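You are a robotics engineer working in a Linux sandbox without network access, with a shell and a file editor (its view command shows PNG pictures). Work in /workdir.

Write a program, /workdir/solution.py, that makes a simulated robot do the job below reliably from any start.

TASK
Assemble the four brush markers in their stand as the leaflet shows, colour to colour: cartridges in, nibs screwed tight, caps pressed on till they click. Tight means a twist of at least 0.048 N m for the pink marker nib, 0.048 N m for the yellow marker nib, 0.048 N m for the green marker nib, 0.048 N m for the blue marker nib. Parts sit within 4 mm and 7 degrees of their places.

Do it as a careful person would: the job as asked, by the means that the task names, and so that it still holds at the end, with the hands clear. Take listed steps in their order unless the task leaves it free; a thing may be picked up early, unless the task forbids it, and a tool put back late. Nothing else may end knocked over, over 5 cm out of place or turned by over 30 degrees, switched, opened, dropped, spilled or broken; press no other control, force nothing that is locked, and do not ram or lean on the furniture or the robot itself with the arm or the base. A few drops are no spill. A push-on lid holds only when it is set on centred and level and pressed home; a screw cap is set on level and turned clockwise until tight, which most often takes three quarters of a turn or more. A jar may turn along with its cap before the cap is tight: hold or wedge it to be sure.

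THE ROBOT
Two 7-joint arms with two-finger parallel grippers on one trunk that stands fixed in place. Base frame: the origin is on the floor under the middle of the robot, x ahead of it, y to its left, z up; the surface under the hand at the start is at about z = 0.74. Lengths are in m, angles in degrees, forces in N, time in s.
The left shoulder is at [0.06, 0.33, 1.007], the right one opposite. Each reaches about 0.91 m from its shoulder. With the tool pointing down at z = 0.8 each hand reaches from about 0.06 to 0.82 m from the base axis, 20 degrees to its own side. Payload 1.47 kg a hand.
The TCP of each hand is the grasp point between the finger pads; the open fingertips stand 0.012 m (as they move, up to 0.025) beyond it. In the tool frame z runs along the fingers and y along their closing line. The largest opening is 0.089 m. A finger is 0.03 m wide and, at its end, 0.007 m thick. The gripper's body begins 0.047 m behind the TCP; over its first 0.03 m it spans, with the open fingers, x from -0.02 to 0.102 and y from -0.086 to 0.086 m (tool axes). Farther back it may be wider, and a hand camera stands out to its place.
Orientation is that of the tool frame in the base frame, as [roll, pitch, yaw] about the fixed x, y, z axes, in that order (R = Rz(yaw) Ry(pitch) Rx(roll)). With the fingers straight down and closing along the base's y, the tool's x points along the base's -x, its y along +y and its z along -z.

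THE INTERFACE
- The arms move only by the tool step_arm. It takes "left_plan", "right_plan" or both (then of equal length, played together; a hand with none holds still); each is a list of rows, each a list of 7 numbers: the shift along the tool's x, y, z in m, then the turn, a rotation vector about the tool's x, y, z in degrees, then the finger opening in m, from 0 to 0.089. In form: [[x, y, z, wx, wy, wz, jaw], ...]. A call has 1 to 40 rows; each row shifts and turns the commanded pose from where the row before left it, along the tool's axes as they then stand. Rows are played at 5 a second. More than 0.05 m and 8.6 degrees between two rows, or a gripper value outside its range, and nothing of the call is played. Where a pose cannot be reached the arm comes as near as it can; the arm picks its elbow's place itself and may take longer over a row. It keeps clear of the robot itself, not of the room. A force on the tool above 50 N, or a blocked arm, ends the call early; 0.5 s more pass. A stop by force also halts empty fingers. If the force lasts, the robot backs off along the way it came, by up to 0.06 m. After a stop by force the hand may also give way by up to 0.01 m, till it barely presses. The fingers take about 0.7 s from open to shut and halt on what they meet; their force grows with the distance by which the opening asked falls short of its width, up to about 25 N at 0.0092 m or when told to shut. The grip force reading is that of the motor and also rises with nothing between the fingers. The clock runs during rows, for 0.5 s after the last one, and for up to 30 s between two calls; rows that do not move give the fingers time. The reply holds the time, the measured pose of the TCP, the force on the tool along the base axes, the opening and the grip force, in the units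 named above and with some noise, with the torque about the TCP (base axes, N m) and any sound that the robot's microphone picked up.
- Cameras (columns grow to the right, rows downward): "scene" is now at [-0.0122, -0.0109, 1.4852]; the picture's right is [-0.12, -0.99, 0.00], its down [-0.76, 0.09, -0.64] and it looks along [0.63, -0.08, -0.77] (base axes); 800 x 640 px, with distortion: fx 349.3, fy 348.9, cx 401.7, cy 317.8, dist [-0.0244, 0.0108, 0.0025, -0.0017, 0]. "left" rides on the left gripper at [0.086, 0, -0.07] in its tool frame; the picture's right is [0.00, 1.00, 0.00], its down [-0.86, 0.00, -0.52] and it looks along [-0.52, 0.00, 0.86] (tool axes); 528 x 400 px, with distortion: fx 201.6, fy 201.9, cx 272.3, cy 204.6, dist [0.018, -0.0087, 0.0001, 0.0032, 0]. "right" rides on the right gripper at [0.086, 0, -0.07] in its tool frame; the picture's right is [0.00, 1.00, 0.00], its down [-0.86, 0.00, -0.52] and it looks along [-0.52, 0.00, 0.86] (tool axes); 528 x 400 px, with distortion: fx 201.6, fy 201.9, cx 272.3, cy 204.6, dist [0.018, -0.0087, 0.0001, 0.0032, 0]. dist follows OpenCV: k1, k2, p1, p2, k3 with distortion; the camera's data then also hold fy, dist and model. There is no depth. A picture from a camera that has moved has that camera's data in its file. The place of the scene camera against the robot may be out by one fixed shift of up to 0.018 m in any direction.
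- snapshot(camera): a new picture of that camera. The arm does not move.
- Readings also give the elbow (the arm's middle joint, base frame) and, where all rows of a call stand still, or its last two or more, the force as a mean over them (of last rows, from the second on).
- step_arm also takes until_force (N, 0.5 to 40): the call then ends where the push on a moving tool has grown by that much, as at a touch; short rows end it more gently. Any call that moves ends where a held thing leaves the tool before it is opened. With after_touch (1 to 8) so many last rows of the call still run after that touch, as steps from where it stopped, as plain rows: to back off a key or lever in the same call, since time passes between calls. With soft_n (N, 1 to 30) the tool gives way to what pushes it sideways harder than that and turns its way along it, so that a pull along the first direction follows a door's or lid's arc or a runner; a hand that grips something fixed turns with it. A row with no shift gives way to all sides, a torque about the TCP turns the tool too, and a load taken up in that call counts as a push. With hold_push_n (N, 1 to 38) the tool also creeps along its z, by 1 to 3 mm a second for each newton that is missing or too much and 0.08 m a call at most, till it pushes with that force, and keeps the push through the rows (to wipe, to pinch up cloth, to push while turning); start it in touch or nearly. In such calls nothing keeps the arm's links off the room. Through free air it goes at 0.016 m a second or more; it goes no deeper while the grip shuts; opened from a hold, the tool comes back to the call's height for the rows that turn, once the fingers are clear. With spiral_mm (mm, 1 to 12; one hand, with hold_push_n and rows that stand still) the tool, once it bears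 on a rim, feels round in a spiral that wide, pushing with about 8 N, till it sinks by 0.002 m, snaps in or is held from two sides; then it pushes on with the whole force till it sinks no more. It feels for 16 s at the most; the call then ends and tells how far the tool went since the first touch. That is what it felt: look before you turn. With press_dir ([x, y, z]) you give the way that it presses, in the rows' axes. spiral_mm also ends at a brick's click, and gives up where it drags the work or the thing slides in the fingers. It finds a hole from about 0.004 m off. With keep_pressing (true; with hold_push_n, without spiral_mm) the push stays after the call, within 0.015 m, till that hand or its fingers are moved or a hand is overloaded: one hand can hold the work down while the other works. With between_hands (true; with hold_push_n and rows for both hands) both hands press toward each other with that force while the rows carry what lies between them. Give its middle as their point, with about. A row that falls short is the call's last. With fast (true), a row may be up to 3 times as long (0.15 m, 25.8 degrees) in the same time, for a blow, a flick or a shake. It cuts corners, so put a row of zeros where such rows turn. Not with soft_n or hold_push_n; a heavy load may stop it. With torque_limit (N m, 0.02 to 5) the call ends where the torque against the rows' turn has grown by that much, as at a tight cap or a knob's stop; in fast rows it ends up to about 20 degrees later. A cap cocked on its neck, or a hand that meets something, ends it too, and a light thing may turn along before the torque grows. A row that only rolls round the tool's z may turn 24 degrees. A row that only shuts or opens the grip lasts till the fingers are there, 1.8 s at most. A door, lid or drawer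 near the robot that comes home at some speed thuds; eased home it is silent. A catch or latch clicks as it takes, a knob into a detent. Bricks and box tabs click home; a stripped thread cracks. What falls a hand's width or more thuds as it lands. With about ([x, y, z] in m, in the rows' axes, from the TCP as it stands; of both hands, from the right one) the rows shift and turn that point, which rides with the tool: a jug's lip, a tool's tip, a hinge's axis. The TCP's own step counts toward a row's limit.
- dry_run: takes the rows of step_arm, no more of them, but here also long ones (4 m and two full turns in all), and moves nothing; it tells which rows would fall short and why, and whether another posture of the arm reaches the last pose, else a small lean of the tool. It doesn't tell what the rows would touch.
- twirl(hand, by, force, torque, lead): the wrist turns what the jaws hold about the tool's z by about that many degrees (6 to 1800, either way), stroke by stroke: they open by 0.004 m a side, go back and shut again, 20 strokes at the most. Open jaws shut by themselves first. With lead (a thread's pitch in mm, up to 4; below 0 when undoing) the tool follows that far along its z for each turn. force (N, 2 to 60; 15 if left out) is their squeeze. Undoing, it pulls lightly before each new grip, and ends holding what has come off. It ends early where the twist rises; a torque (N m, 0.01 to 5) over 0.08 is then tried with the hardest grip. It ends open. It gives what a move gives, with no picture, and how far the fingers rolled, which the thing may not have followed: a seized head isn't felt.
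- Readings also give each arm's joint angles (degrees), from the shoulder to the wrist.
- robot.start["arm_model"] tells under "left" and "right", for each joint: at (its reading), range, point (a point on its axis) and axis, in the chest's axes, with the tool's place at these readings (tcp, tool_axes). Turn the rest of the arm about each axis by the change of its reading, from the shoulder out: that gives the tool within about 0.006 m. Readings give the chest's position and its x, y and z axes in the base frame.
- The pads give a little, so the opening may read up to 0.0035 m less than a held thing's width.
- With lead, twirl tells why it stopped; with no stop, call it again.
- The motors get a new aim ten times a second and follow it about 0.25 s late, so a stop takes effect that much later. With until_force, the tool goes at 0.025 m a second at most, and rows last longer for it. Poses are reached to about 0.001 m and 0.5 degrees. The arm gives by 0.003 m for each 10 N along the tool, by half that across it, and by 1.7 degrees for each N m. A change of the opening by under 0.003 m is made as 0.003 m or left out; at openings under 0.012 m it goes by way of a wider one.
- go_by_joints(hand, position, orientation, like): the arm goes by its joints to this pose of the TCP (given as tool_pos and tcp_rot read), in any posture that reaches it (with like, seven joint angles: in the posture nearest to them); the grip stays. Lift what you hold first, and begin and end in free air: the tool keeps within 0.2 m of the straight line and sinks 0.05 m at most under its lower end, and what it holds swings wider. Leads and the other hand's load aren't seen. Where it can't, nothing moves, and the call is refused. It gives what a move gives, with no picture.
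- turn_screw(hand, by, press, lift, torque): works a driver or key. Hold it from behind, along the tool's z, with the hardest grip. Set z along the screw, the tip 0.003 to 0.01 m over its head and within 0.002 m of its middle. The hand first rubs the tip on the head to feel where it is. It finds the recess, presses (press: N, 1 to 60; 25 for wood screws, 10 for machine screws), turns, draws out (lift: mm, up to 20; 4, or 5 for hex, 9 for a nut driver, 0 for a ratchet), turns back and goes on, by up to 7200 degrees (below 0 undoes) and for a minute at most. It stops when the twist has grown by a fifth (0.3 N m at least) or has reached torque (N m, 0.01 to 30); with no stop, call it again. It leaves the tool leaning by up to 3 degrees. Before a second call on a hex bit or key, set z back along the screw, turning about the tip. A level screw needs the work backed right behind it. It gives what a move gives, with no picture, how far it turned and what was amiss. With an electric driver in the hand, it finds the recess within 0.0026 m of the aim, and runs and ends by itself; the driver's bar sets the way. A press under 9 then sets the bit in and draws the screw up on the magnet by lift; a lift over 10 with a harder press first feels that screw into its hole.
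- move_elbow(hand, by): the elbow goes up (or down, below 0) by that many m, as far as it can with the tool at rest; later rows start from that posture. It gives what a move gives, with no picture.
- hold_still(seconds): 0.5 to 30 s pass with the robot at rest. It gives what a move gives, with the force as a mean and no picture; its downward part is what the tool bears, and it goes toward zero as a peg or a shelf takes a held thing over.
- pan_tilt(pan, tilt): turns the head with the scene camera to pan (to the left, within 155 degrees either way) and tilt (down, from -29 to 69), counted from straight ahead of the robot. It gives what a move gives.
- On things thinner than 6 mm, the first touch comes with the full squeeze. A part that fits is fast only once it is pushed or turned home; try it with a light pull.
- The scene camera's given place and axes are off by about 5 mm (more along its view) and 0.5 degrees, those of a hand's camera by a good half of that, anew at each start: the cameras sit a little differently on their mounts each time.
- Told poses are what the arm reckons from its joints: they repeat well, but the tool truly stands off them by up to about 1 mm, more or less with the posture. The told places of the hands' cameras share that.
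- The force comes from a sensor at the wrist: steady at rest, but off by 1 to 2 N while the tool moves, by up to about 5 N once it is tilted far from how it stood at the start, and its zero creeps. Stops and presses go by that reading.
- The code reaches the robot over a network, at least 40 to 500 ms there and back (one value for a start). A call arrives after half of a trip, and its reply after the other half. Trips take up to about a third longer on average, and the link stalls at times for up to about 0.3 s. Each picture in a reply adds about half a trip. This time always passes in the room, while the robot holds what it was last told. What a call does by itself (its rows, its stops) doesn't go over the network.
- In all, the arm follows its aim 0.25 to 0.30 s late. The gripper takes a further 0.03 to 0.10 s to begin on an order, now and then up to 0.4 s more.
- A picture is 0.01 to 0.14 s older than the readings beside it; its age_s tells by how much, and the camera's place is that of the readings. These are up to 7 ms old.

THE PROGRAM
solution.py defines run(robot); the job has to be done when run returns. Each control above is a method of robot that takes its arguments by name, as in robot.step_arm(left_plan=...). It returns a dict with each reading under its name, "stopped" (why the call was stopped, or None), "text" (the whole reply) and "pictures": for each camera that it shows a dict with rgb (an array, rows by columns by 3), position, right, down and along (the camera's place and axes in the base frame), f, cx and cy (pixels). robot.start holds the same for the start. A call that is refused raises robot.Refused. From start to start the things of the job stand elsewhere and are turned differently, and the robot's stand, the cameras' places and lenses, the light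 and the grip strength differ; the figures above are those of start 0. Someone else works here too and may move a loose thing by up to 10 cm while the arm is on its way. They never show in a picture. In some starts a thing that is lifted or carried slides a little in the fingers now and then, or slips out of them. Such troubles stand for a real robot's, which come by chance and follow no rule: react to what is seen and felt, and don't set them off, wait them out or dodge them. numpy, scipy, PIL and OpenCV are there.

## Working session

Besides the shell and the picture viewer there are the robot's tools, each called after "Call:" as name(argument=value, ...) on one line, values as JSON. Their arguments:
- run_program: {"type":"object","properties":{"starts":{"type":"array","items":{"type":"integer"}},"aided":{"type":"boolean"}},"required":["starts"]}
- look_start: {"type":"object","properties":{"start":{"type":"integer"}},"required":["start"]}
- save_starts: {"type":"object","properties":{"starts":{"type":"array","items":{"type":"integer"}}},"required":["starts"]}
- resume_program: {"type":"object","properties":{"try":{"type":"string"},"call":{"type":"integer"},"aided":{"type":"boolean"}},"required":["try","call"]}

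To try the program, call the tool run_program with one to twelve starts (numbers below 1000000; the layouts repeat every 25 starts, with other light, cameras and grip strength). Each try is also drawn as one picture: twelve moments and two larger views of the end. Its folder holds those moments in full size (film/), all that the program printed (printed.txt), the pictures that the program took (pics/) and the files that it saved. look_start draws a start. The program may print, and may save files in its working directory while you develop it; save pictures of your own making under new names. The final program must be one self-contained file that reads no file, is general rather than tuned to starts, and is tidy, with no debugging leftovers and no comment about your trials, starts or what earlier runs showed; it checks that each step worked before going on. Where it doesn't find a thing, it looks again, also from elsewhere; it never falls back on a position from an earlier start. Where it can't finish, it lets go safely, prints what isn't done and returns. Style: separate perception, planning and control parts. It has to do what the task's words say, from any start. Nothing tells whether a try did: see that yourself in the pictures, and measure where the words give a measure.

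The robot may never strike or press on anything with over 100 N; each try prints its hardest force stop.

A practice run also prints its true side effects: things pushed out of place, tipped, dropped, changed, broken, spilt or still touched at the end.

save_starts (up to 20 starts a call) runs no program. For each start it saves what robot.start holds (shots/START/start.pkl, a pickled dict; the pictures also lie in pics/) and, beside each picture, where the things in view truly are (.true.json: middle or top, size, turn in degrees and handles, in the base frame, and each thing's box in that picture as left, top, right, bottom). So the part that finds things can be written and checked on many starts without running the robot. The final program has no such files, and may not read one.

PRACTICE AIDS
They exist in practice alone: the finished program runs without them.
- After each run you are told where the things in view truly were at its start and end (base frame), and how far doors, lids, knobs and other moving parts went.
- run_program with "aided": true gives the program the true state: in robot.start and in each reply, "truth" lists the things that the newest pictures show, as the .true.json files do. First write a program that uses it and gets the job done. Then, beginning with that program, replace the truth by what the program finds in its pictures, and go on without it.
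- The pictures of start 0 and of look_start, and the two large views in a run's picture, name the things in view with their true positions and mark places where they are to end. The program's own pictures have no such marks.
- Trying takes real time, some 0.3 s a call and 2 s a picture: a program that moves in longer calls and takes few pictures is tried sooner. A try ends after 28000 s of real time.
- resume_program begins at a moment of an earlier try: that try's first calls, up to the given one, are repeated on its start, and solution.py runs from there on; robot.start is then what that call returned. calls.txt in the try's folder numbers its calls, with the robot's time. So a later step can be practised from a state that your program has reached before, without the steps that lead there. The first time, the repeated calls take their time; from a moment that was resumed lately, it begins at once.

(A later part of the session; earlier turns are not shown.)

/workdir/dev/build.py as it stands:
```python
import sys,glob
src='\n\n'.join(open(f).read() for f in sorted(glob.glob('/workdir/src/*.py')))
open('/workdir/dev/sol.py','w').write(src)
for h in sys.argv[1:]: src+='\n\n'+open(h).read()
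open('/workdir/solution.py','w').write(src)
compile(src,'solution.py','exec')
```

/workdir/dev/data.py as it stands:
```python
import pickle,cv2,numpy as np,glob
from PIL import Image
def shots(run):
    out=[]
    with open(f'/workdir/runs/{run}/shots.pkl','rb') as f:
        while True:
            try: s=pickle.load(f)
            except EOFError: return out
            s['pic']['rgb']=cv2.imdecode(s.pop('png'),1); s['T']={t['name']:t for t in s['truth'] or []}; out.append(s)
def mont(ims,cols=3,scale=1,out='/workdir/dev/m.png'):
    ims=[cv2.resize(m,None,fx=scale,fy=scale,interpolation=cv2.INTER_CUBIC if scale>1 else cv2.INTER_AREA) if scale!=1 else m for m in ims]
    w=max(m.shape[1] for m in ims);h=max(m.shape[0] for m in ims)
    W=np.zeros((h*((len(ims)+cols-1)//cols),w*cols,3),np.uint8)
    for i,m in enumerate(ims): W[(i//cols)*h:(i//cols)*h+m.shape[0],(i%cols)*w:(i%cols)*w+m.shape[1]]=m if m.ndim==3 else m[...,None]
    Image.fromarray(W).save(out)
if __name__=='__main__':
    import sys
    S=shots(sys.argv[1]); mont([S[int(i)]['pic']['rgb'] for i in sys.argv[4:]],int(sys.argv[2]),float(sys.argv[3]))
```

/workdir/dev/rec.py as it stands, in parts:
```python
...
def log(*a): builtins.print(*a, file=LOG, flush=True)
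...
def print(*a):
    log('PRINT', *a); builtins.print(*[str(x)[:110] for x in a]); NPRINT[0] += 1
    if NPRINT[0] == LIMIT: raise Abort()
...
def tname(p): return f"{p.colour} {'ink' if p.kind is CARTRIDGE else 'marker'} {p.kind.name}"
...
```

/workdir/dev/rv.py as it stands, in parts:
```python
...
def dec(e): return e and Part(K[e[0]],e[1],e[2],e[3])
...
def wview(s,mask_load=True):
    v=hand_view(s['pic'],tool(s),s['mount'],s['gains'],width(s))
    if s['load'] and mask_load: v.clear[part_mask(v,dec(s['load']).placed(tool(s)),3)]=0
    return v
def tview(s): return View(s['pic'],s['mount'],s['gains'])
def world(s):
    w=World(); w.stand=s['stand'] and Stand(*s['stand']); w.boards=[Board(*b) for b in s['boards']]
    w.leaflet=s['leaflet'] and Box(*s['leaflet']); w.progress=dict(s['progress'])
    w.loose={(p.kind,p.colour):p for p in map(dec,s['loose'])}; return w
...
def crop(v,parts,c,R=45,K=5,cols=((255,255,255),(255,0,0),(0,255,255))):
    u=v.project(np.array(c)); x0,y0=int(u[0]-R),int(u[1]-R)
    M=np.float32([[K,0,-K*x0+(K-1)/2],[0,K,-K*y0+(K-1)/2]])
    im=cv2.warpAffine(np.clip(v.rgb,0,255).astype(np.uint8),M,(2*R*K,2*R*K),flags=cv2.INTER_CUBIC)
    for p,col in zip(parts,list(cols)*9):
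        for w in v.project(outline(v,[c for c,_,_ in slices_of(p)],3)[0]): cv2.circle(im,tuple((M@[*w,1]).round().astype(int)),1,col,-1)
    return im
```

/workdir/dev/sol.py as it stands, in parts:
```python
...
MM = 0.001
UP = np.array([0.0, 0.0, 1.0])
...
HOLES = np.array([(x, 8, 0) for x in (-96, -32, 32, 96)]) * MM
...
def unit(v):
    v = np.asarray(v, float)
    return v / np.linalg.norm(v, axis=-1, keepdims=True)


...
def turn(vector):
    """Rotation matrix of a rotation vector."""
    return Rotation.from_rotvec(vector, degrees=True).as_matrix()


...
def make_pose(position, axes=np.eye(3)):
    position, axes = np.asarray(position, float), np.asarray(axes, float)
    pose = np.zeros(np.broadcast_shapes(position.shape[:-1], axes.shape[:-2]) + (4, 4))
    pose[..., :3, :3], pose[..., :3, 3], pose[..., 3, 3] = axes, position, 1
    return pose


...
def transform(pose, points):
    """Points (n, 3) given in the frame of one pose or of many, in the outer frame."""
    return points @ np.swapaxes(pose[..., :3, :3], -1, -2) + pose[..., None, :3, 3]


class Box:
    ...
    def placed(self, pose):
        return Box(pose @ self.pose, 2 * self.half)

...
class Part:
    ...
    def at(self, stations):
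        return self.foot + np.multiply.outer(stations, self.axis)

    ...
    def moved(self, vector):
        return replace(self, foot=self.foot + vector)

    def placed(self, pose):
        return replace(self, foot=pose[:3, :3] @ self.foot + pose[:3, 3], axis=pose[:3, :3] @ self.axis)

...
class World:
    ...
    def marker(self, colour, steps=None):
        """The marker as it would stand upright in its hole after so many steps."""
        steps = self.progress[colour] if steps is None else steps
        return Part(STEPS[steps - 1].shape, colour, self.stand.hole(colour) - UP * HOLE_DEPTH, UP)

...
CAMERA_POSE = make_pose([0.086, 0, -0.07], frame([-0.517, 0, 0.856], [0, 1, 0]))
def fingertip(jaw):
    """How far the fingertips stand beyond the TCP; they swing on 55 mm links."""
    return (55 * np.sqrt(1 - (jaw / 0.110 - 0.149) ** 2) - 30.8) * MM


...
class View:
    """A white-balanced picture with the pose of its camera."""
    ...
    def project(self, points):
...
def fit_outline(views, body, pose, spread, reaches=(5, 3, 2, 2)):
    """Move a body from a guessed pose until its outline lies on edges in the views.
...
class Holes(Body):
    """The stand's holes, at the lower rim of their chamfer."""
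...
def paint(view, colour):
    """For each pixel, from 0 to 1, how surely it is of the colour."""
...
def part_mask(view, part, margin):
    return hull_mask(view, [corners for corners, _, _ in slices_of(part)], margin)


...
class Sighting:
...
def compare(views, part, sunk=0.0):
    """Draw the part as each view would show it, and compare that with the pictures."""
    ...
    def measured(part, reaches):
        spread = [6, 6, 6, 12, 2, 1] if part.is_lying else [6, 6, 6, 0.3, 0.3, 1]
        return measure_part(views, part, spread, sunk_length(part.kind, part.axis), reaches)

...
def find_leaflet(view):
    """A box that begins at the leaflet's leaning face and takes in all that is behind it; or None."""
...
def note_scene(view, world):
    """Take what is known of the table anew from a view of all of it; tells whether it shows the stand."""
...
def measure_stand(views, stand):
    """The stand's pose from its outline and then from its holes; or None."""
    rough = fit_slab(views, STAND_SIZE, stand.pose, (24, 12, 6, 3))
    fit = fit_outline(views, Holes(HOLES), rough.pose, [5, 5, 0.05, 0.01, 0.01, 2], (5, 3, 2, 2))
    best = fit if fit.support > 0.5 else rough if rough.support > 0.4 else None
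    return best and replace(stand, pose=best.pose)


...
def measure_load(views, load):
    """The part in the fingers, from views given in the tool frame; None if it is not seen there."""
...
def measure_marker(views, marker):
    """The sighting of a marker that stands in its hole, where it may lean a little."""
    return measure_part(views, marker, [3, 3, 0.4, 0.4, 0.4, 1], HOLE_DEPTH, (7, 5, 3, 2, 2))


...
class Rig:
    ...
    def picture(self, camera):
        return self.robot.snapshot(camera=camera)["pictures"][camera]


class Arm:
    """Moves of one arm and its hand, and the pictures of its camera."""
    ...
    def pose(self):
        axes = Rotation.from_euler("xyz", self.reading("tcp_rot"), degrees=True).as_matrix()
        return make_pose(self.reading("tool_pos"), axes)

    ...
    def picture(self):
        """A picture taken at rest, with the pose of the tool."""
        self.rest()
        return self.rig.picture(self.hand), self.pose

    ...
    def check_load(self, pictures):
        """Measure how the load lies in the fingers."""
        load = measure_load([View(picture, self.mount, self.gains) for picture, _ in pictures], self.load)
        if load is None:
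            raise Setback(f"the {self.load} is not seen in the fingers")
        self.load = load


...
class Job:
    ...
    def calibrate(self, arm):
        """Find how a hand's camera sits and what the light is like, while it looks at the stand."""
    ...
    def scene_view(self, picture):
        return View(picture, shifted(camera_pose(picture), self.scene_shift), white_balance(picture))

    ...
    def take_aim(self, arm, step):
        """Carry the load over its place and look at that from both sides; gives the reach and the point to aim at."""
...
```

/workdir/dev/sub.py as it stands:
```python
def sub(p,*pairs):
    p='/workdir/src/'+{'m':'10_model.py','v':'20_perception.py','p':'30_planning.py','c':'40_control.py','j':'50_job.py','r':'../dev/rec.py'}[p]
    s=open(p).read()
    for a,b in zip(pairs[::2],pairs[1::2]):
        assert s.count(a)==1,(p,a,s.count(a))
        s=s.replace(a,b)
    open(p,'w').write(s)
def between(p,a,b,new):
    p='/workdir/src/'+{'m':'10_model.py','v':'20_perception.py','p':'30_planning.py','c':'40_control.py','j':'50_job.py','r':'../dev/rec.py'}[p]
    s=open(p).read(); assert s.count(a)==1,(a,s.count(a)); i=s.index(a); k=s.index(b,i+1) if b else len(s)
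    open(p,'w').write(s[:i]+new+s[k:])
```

View /workdir/dev/m.png

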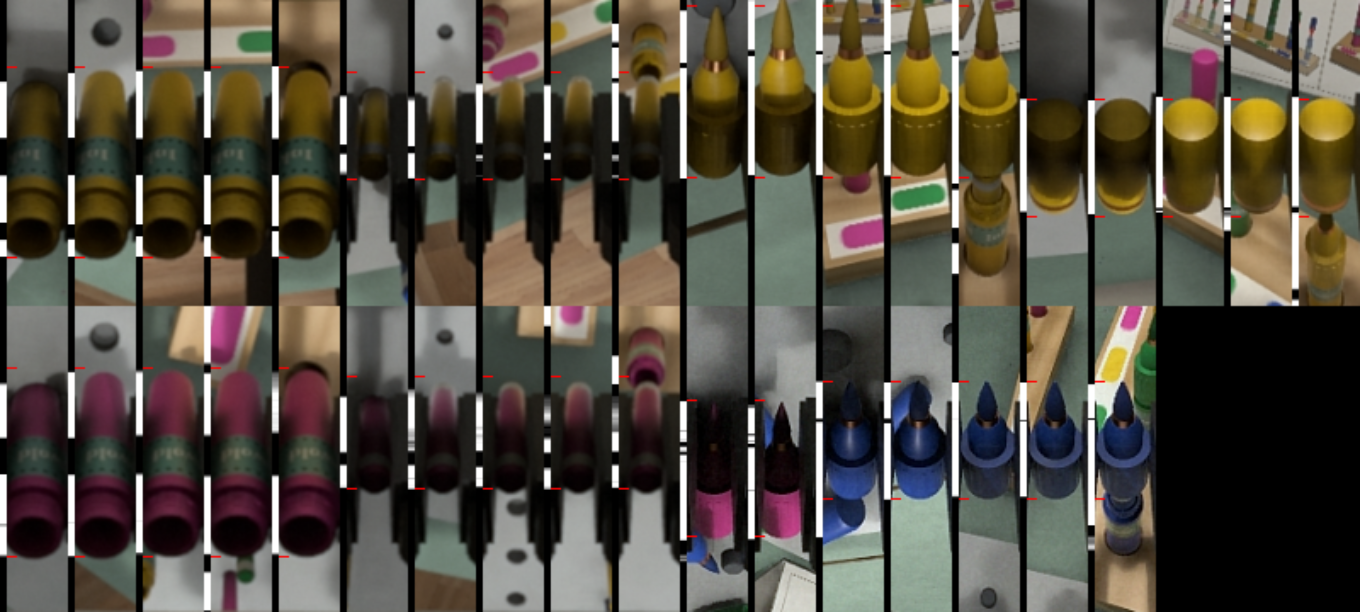

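```bash
cd /workdir/dev && cat > t.py <<'E'
from rv import *
import time
def slid(load,shift,angle):
    side=np.array([0,1.,0]); pivot=UP*(fingertip(load.width)-12*MM)
    across=np.cross(side,unit(load.middle-CAMERA_POSE[:3,3]))
    return load.placed(make_pose(pivot+across*shift,turn(side*angle))@make_pose(-pivot))
def stat(V,load):
    H=[slid(load,s,a) for s in np.arange(-20,21,2.5)*MM for a in range(-40,41,10)]
    ends=lambda p:V[0].project(p.at(np.array([0,p.kind.length])))
    d=np.array([np.linalg.norm(ends(h)-ends(load),axis=1).max() for h in H])
    g=np.array([compare(V,h).gain for h in H])
    return d,g,compare(V,load).quality
def go(r):
    S=shots(r); out=[]; rng=np.random.default_rng(0)
    for i in range(1,len(S)-1):
        if S[i]['tag']=='take_aim' and S[i-1]['tag']!='take_aim' and S[i+1]['tag']=='take_aim' and S[i]['load']:
            load=dec(S[i]['load']); V=[tview(S[i]),tview(S[i+1])]
            pert=[load.moved(load.axis*8*MM*rng.choice([-1,1])), slid(load,0,22*rng.choice([-1,1]))]
            out.append((r,i,str(load),[stat(V,l) for l in [load]+pert]))
    return out
if __name__=='__main__':
    from multiprocessing import Pool
    import glob,os,pickle
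    cv2.setNumThreads(1); t=time.time()
    R=[os.path.basename(p) for p in sorted(glob.glob('/workdir/runs/022_*')+glob.glob('/workdir/runs/017_*'))]
    with Pool(2) as P: O=sum(P.map(go,R,1),[])
    pickle.dump(O,open('/tmp/slid.pkl','wb')); print(len(O),time.time()-t)
E
timeout 570 python3 t.py; cat > t2.py <<'E'
import pickle,numpy as np
O=pickle.load(open('/tmp/slid.pkl','rb'))
for D in (5,7):
  for kind in ('barrel','cartridge','nib','cap'):
    X=np.array([[ (g[d>D].max()-g[d<=D].max())/abs(g.max()) for d,g,q in o[3]] for o in O if kind in o[2]])
    Q=np.array([o[3][0][2] for o in O if kind in o[2]])
    print(D,kind,len(X),'same top3',np.sort(X[:,0])[-3:].round(3),'slide8 10/50%',np.percentile(X[:,1],[10,50]).round(3),'turn22',np.percentile(X[:,2],[10,50]).round(3),'qmin',Q.min().round(2))
E
python3 t2.py
```

```text
172 132.6773965358734
5 barrel 55 same top3 [0.076 0.147 0.152] slide8 10/50% [0.283 0.468] turn22 [0.672 0.793] qmin 0.61
5 cartridge 50 same top3 [1.191 2.799 3.441] slide8 10/50% [0.479 0.747] turn22 [0.736 1.428] qmin 0.35
5 nib 43 same top3 [0.092 0.141 0.155] slide8 10/50% [0.212 0.319] turn22 [0.137 0.257] qmin 0.64
5 cap 24 same top3 [0.02  0.044 0.092] slide8 10/50% [0.092 0.118] turn22 [0.125 0.211] qmin 0.75
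7 barrel 55 same top3 [0.076 0.144 0.15 ] slide8 10/50% [0.08  0.248] turn22 [0.497 0.617] qmin 0.61
7 cartridge 50 same top3 [1.191 2.799 3.441] slide8 10/50% [0.036 0.334] turn22 [0.449 1.164] qmin 0.35
7 nib 43 same top3 [0.026 0.03  0.033] slide8 10/50% [0.083 0.172] turn22 [0.134 0.251] qmin 0.64
7 cap 24 same top3 [0.014 0.015 0.019] slide8 10/50% [0.092 0.118] turn22 [0.054 0.211] qmin 0.75
```

```bash
cd /workdir/dev && cat > t2.py <<'E'
from t import *
import pickle
O=pickle.load(open('/tmp/slid.pkl','rb')); row=[]
for o in sorted(O,key=lambda o:o[0]):
    d,g,q=o[3][0]; x=(g[d>7].max()-g[d<=7].max())/abs(g.max())
    if x>0.05:
        S=shots(o[0]); s=S[o[1]]; load=dec(s['load']); H=[slid(load,a,b) for a in np.arange(-20,21,2.5)*MM for b in range(-40,41,10)]
        print(o[:3],round(x,2),g.max().round(),round(q,2)); v=tview(s)
        im=crop(v,[load,H[np.argmax(g)]],load.middle,R=60,K=2)[:,70:170]
        v.rgb=np.repeat(paint(v,load.colour)[...,None],3,2)*255
        row.append(np.vstack([im,crop(v,[load],load.middle,R=60,K=2,cols=((255,0,0),))[:,70:170]]))
cv2.imwrite('/workdir/dev/m.png',np.hstack(row[:16])[...,::-1])
E
python3 t2.py | cut -c1-70 | head -20
```

```text
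('017_start13', 44, 'pink cartridge') 0.15 553.0 0.71
('017_start14', 44, 'pink cartridge') 0.42 51.0 0.52
('017_start16', 44, 'pink cartridge') 0.14 525.0 0.65
('017_start18', 44, 'pink cartridge') 0.28 263.0 0.55
('017_start18', 52, 'yellow cartridge') 0.17 373.0 0.58
('017_start18', 60, 'green cartridge') 0.32 374.0 0.58
('017_start18', 103, 'pink barrel') 0.14 3565.0 0.61
('017_start18', 108, 'pink barrel') 0.15 3561.0 0.61
('017_start19', 44, 'pink cartridge') 1.19 103.0 0.48
('017_start19', 96, 'pink barrel') 0.08 2405.0 0.62
('017_start19', 101, 'pink barrel') 0.07 2355.0 0.63
('017_start22', 44, 'pink cartridge') 3.44 -23.0 0.45
('022_start1', 49, 'pink cartridge') 2.8 109.0 0.39
('022_start1', 57, 'yellow cartridge') 0.65 563.0 0.56
('022_start1', 65, 'green cartridge') 0.37 -123.0 0.38
('022_start12', 44, 'pink cartridge') 0.11 618.0 0.73
('022_start12', 60, 'green cartridge') 0.16 628.0 0.71
('022_start12', 76, 'blue cartridge') 0.17 1178.0 0.84
('022_start14', 44, 'pink cartridge') 0.64 -120.0 0.4
('022_start23', 44, 'pink cartridge') 0.23 -124.0 0.41
```

View /workdir/dev/m.png

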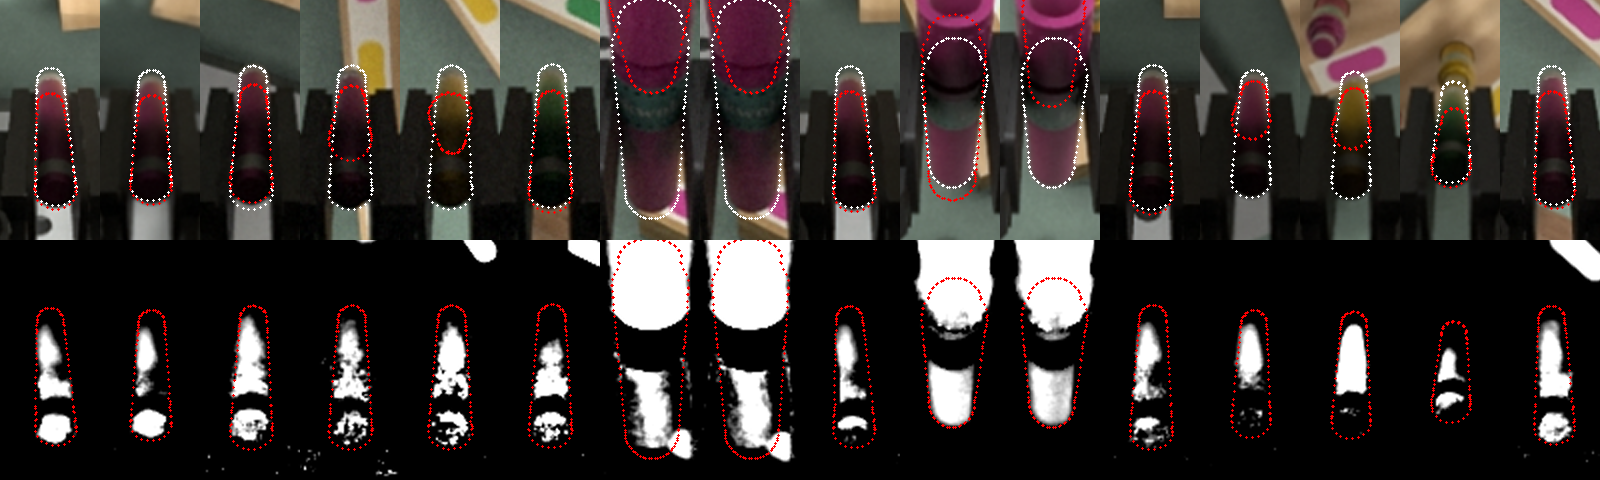

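```bash
cd /workdir/dev && python3 - <<'E'
s=open('t.py').read()
s=s.replace("    g=np.array([compare(V,h).gain for h in H])\n    return d,g,compare(V,load).quality","    g=np.array([compare(V,h).gain for h in H])\n    return d,g,len(V)*part_mask(V[0],load,0).sum()")
s=s.replace("            pert=[","            for v in V: v.clear[cv2.GaussianBlur(v.rgb,(0,0),1).max(axis=2)<30]=0\n            pert=[")
s=s.replace("load.moved(load.axis*8*MM*rng.choice([-1,1]))","load.moved(load.axis*8*MM)")
s=s.replace("+glob.glob('/workdir/runs/017_*')","+glob.glob('/workdir/runs/017_start1[346]')+glob.glob('/workdir/runs/016_*')")
open('t.py','w').write(s)
E
timeout 570 python3 t.py; cat > t2.py <<'E'
import pickle,numpy as np
O=pickle.load(open('/tmp/slid.pkl','rb'))
for D in (7,):
  for kind in ('barrel','cartridge','nib','cap'):
    X=np.array([[ (g[d>D].max()-g[d<=D].max())/q for d,g,q in o[3]] for o in O if kind in o[2]])
    print(D,kind,len(X),'same top4',np.sort(X[:,0])[-4:].round(3),'slide8 10/50%',np.percentile(X[:,1],[10,50]).round(3),'turn22',np.percentile(X[:,2],[10,50]).round(3))
E
python3 t2.py
```

```text
163 120.28974890708923
7 barrel 55 same top4 [-0.005 -0.003 -0.001  0.014] slide8 10/50% [0.088 0.191] turn22 [0.202 0.256]
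7 cartridge 50 same top4 [0.035 0.036 0.041 0.073] slide8 10/50% [0.02 0.08] turn22 [0.073 0.199]
7 nib 34 same top4 [-0.     0.009  0.023  0.025] slide8 10/50% [0.039 0.109] turn22 [0.093 0.252]
7 cap 24 same top4 [0.01  0.011 0.015 0.016] slide8 10/50% [0.074 0.093] turn22 [0.028 0.213]
```

```bash
cd /workdir; cat > dev/t2.py <<'E'
from rv import *
S=shots('022_start12'); row=[]
for i in range(62,82):
    s=S[i]; t=[t for t in s['truth'] if t['name']=='blue ink cartridge']
    print(i,s['tag'],t and (t[0]['centre'],t[0]['yaw'],t[0]['tilt']),end='; ')
    if t and i in (63,71,72,73,74):
        v=wview(s); v.rgb*=1.4; row.append(crop(v,[],t[0]['centre'],R=50,K=3))
cv2.imwrite('/workdir/dev/m.png',np.hstack(row)[...,::-1])
E
cd dev; python3 t2.py
```

```text
62 take_aim ([0.592, 0.395, 0.775], -90.0, 0); 63 look_for ([0.592, 0.395, 0.775], -90.0, 0); 64 look_for ([0.592, 0.395, 0.775], -90.0, 0); 65 pick ([0.592, 0.395, 0.775], -90.0, 0); 66 pick ([0.592, 0.395, 0.775], -90.0, 0); 67 pick ([0.593, 0.395, 0.876], -90.0, 0); 68 survey ([0.615, 0.279, 0.766], -172.0, 90); 69 inspect ([0.615, 0.279, 0.766], -172.0, 90); 70 inspect ([0.615, 0.279, 0.766], -172.0, 90); 71 look_for ([0.615, 0.279, 0.766], -172.0, 90); 72 look_for ([0.615, 0.279, 0.766], -172.0, 90); 73 pick ([0.615, 0.279, 0.766], -172.0, 90); 74 pick ([0.615, 0.279, 0.766], -171.0, 89); 75 pick ([0.615, 0.279, 0.836], -171.0, 89); 76 take_aim ([0.52, -0.06, 0.905], -24.0, 1); 77 take_aim ([0.544, -0.198, 0.903], -23.0, 1); 78 take_aim ([0.617, -0.112, 0.875], -23.0, 1); 79 inspect ([0.618, -0.111, 0.819], -17.0, 0); 80 inspect ([0.618, -0.111, 0.819], -17.0, 0); 81 look_for ([0.618, -0.111, 0.819], -17.0, 0); 
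```

View /workdir/dev/m.png

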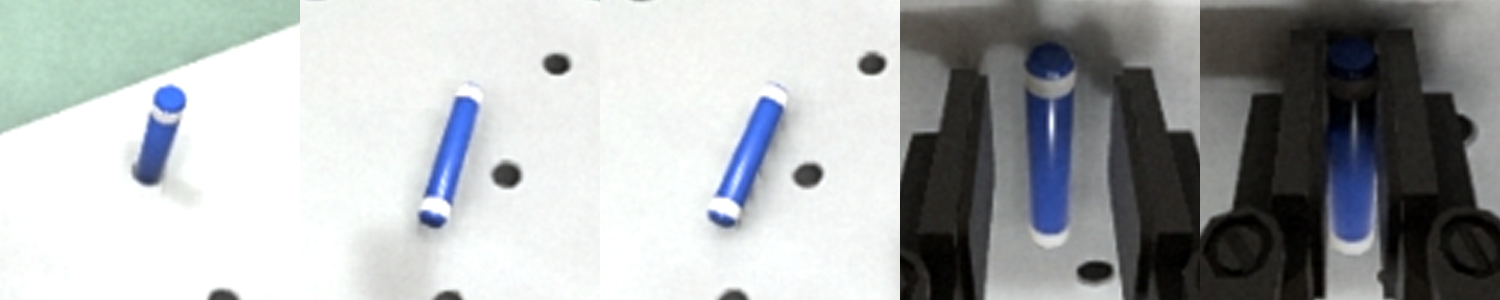

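```bash
cd /workdir/dev && cat sub.py && cat > e2.py <<'E'
from sub import sub, between
between('v','def measure_load(views, load):','def measure_marker(','''def measure_slide(views, load):
    """From views given in the tool frame: how a part lies in the fingers if it has plainly slid, else None."""
    for view in views:
        view.clear[cv2.GaussianBlur(view.rgb, (0, 0), 1).max(axis=2) < 30] = 0     # too dark to show a colour
    side, pivot = np.array([0.0, 1.0, 0.0]), UP * (fingertip(load.width) - 12 * MM)
    across = np.cross(side, unit(load.middle - views[0].origin))
    slides = [load.placed(make_pose(pivot + across * shift, turn(side * angle)) @ make_pose(-pivot))
              for shift in np.arange(-20, 21, 2.5) * MM for angle in range(-40, 41, 10)]
    gains = np.array([compare(views, part).gain for part in slides]) / (len(views) * part_mask(views[0], load, 0).sum())
    ends = views[0].project(np.array([part.at(np.array([0, load.kind.length])) for part in (load, *slides)]))
    slight = np.linalg.norm(ends[1:] - ends[0], axis=-1).max(axis=1) <= 7
    return slides[np.argmax(gains)] if gains.max() - gains[slight].max() > 0.075 else None


''')
between('c','    def check_load(self, pictures):',None,'''    def check_load(self, pictures):
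        """Make sure that the load still lies in the fingers as it was taken."""
        slid = measure_slide([View(picture, self.mount, self.gains) for picture, _ in pictures], self.load)
        if slid:
            self.load = slid
            raise Slide(f"the {slid} has slid in the fingers")
''')
sub('m','''    """A step did not work out; the job may try it again."""
''','''    """A step did not work out; the job may try it again."""


class Slide(Setback):
    """A part has moved in the fingers and has to be taken anew."""
''')
sub('j','''        arm.check_load([arm.picture()])
        del self.world''','''        del self.world''')
sub('j','''        arm.check_load([arm.picture()])
        self.failed_picks.pop()''','''        self.failed_picks.pop()''')
sub('j','''        arm.check_load([arm.picture()])
        deepest =''','''        deepest =''')
sub('j','''        reach, aim = self.take_aim(arm, step)

''','''        reach, aim = self.take_aim(arm, step)
        clicks = self.rig.clicks

''')
sub('j','''            if not touched and step is not SET_CARTRIDGE:''','''            if step is SET_CAP and self.rig.clicks > clicks:
                return reach
            if not touched and step is not SET_CARTRIDGE:''')
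sub('j','''            if not arm.load:
                raise
            print(f"Looking''','''            if not arm.load or isinstance(setback, Slide):
                raise
            print(f"Looking''')
sub('j','''        self.turned[colour] *= step is not SET_NIB
        if step is SET_CAP:''','''        if step is SET_NIB:
            self.turned[colour] = 0.0
        elif step is SET_CAP:''')
sub('v','''        known = world.stand and np.abs(transform(world.stand.pose, HOLES) - transform(stand.pose, HOLES)).max() < 4 * MM
        world.stand, world.leaflet = world.stand if known else stand, find_leaflet(view) or world.leaflet
''','''        if not world.stand or np.abs(transform(world.stand.pose, HOLES) - transform(stand.pose, HOLES)).max() > 15 * MM:
            world.stand = stand     # else the close look that was had of it tells more
        world.leaflet = find_leaflet(view) or world.leaflet
''')
sub('j','''            seen = self.world.stand
            for arm in new_arms:
                self.world.stand = self.calibrate(arm)
            self.scene_shift += (self.world.stand.pose - seen.pose)[:3, 3] * [1, 1, 0]
            note_scene(self.scene_view(picture), self.world)
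''','''            seen = self.world.stand
            for arm in new_arms:
                self.world.stand = measured = self.calibrate(arm)
            self.scene_shift += (measured.pose - seen.pose)[:3, 3] * [1, 1, 0]
            note_scene(self.scene_view(picture), self.world)
            self.world.stand = measured
''')
between('v','def measure_aim(views','    sighting = measure_marker(views, world.marker(colour))','''def measure_hole(views, hole):
    """The middle of a hole in the stand's top, from a guess; None if the views don't show it there."""
    fit = fit_outline(views, Holes([np.zeros(3)]), make_pose(hole), [4, 4, 0.3, 0.01, 0.01, 0.01], (6, 4, 2, 2))
    return fit.pose[:3, 3] if fit.support > 0.5 and fit.found > 20 else None


def measure_aim(views, world, step, colour):
    """The point on which a step's part has to be centred; None if its hole or its marker isn't there."""
    if step is SET_BARREL:
        hole = measure_hole(views, world.stand.hole(colour))
        if hole is None and (stand := measure_stand(views, world.stand)):
            hole = measure_hole(views, stand.hole(colour))
        return hole
''')
between('r','def _check_load(self, pictures):','_init = Job','''_cl = Arm.check_load
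def _check_load(self, pictures):
    t = TRUTH.get(tname(self.load)); p = self.load.placed(self.pose)
    if t: log('= load err(tool)', ((p.middle - t['centre']) @ self.pose[:3, :3] / MM).round(1), 'tilt %.0f' % p.tilt, 'true', t.get('tilt'))
    _cl(self, pictures)
Arm.check_load = _check_load
''')
E
python3 e2.py; cd ..; python3 dev/build.py dev/rec.py; grep -n "measure_load" src/*.py
```

```text
def sub(p,*pairs):
    p='/workdir/src/'+{'m':'10_model.py','v':'20_perception.py','p':'30_planning.py','c':'40_control.py','j':'50_job.py','r':'../dev/rec.py'}[p]
    s=open(p).read()
    for a,b in zip(pairs[::2],pairs[1::2]):
        assert s.count(a)==1,(p,a,s.count(a))
        s=s.replace(a,b)
    open(p,'w').write(s)
def between(p,a,b,new):
    p='/workdir/src/'+{'m':'10_model.py','v':'20_perception.py','p':'30_planning.py','c':'40_control.py','j':'50_job.py','r':'../dev/rec.py'}[p]
    s=open(p).read(); assert s.count(a)==1,(a,s.count(a)); i=s.index(a); k=s.index(b,i+1) if b else len(s)
    open(p,'w').write(s[:i]+new+s[k:])
```

```bash
cd /workdir/dev && cat > e3.py <<'E'
from sub import sub, between
between('v','def measure_hole(views','    sighting = measure_marker(views, world.marker(colour))','''def measure_hole(views, hole):
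    """The middle of a hole in the stand's top from a guess, which stands if the hand hides it; None if it isn't there."""
    fit = fit_outline(views, Holes([np.zeros(3)]), make_pose(hole), [4, 4, 0.3, 0.01, 0.01, 0.01], (6, 4, 2, 2))
    return hole if fit.expected < 40 else fit.pose[:3, 3] if fit.support > 0.5 else None


def measure_aim(views, world, step, colour):
    """The point on which a step's part has to be centred; None if its hole or its marker isn't there."""
    if step is SET_BARREL:
        holes = (measure_hole(views, stand.hole(colour)) for stand in (measure_stand(views, world.stand), world.stand) if stand)
        return next((hole for hole in holes if hole is not None), None)
''')
E
python3 e3.py; cd ..; python3 dev/build.py dev/rec.py; cat > dev/t2.py <<'E'
from rv import *
import glob,os
for r in sorted(glob.glob('/workdir/runs/022_*')):
    S=shots(os.path.basename(r)); out=[]; sl=0
    for i in range(1,len(S)-1):
        if S[i]['tag']=='take_aim' and S[i-1]['tag']!='take_aim' and S[i]['load'] and S[i]['load'][0]=='barrel':
            W=world(S[i]); c=S[i]['load'][1]; a=measure_aim([wview(S[i]),wview(S[i+1])],W,SET_BARREL,c)
            t=[t for t in S[-1]['truth'] if t['name']==c+' marker barrel']
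            out.append(a is not None and t and ((a-t[0]['centre'])[:2]/MM).round(1))
            if i<20: sl=measure_slide([tview(S[i]),tview(S[i+1])],dec(S[i]['load']))
    print(r[-8:],*out,sl)
E
cd dev; python3 t2.py
```

```text
2_start1 [0.4 0.1] [0.5 0.3] [ 0.8 -0.2] [0.3 0.3] [-0.   0.1] None
_start12 [0.5 0.2] [ 0.2 -0.3] [ 0.1 -0.7] [-0.  0.] None
_start14 [-1.5 -0.6] [-0.8 -0.2] [-0.9 -1.1] [-1.  -0.2] None
_start23 [ 0.5 -0.3] [-0.8 -0.2] [ 0.  -0.1] [-0.6  0.2] None
_start24 [ 0.9 -0.9] [1.2 0.3] [1.2 0.2] [0.5 0.5] None
2_start8 [ 2.  -0.5] [ 1.4 -0.4] [ 1.  -0.3] [ 0.6 -0.4] None
```

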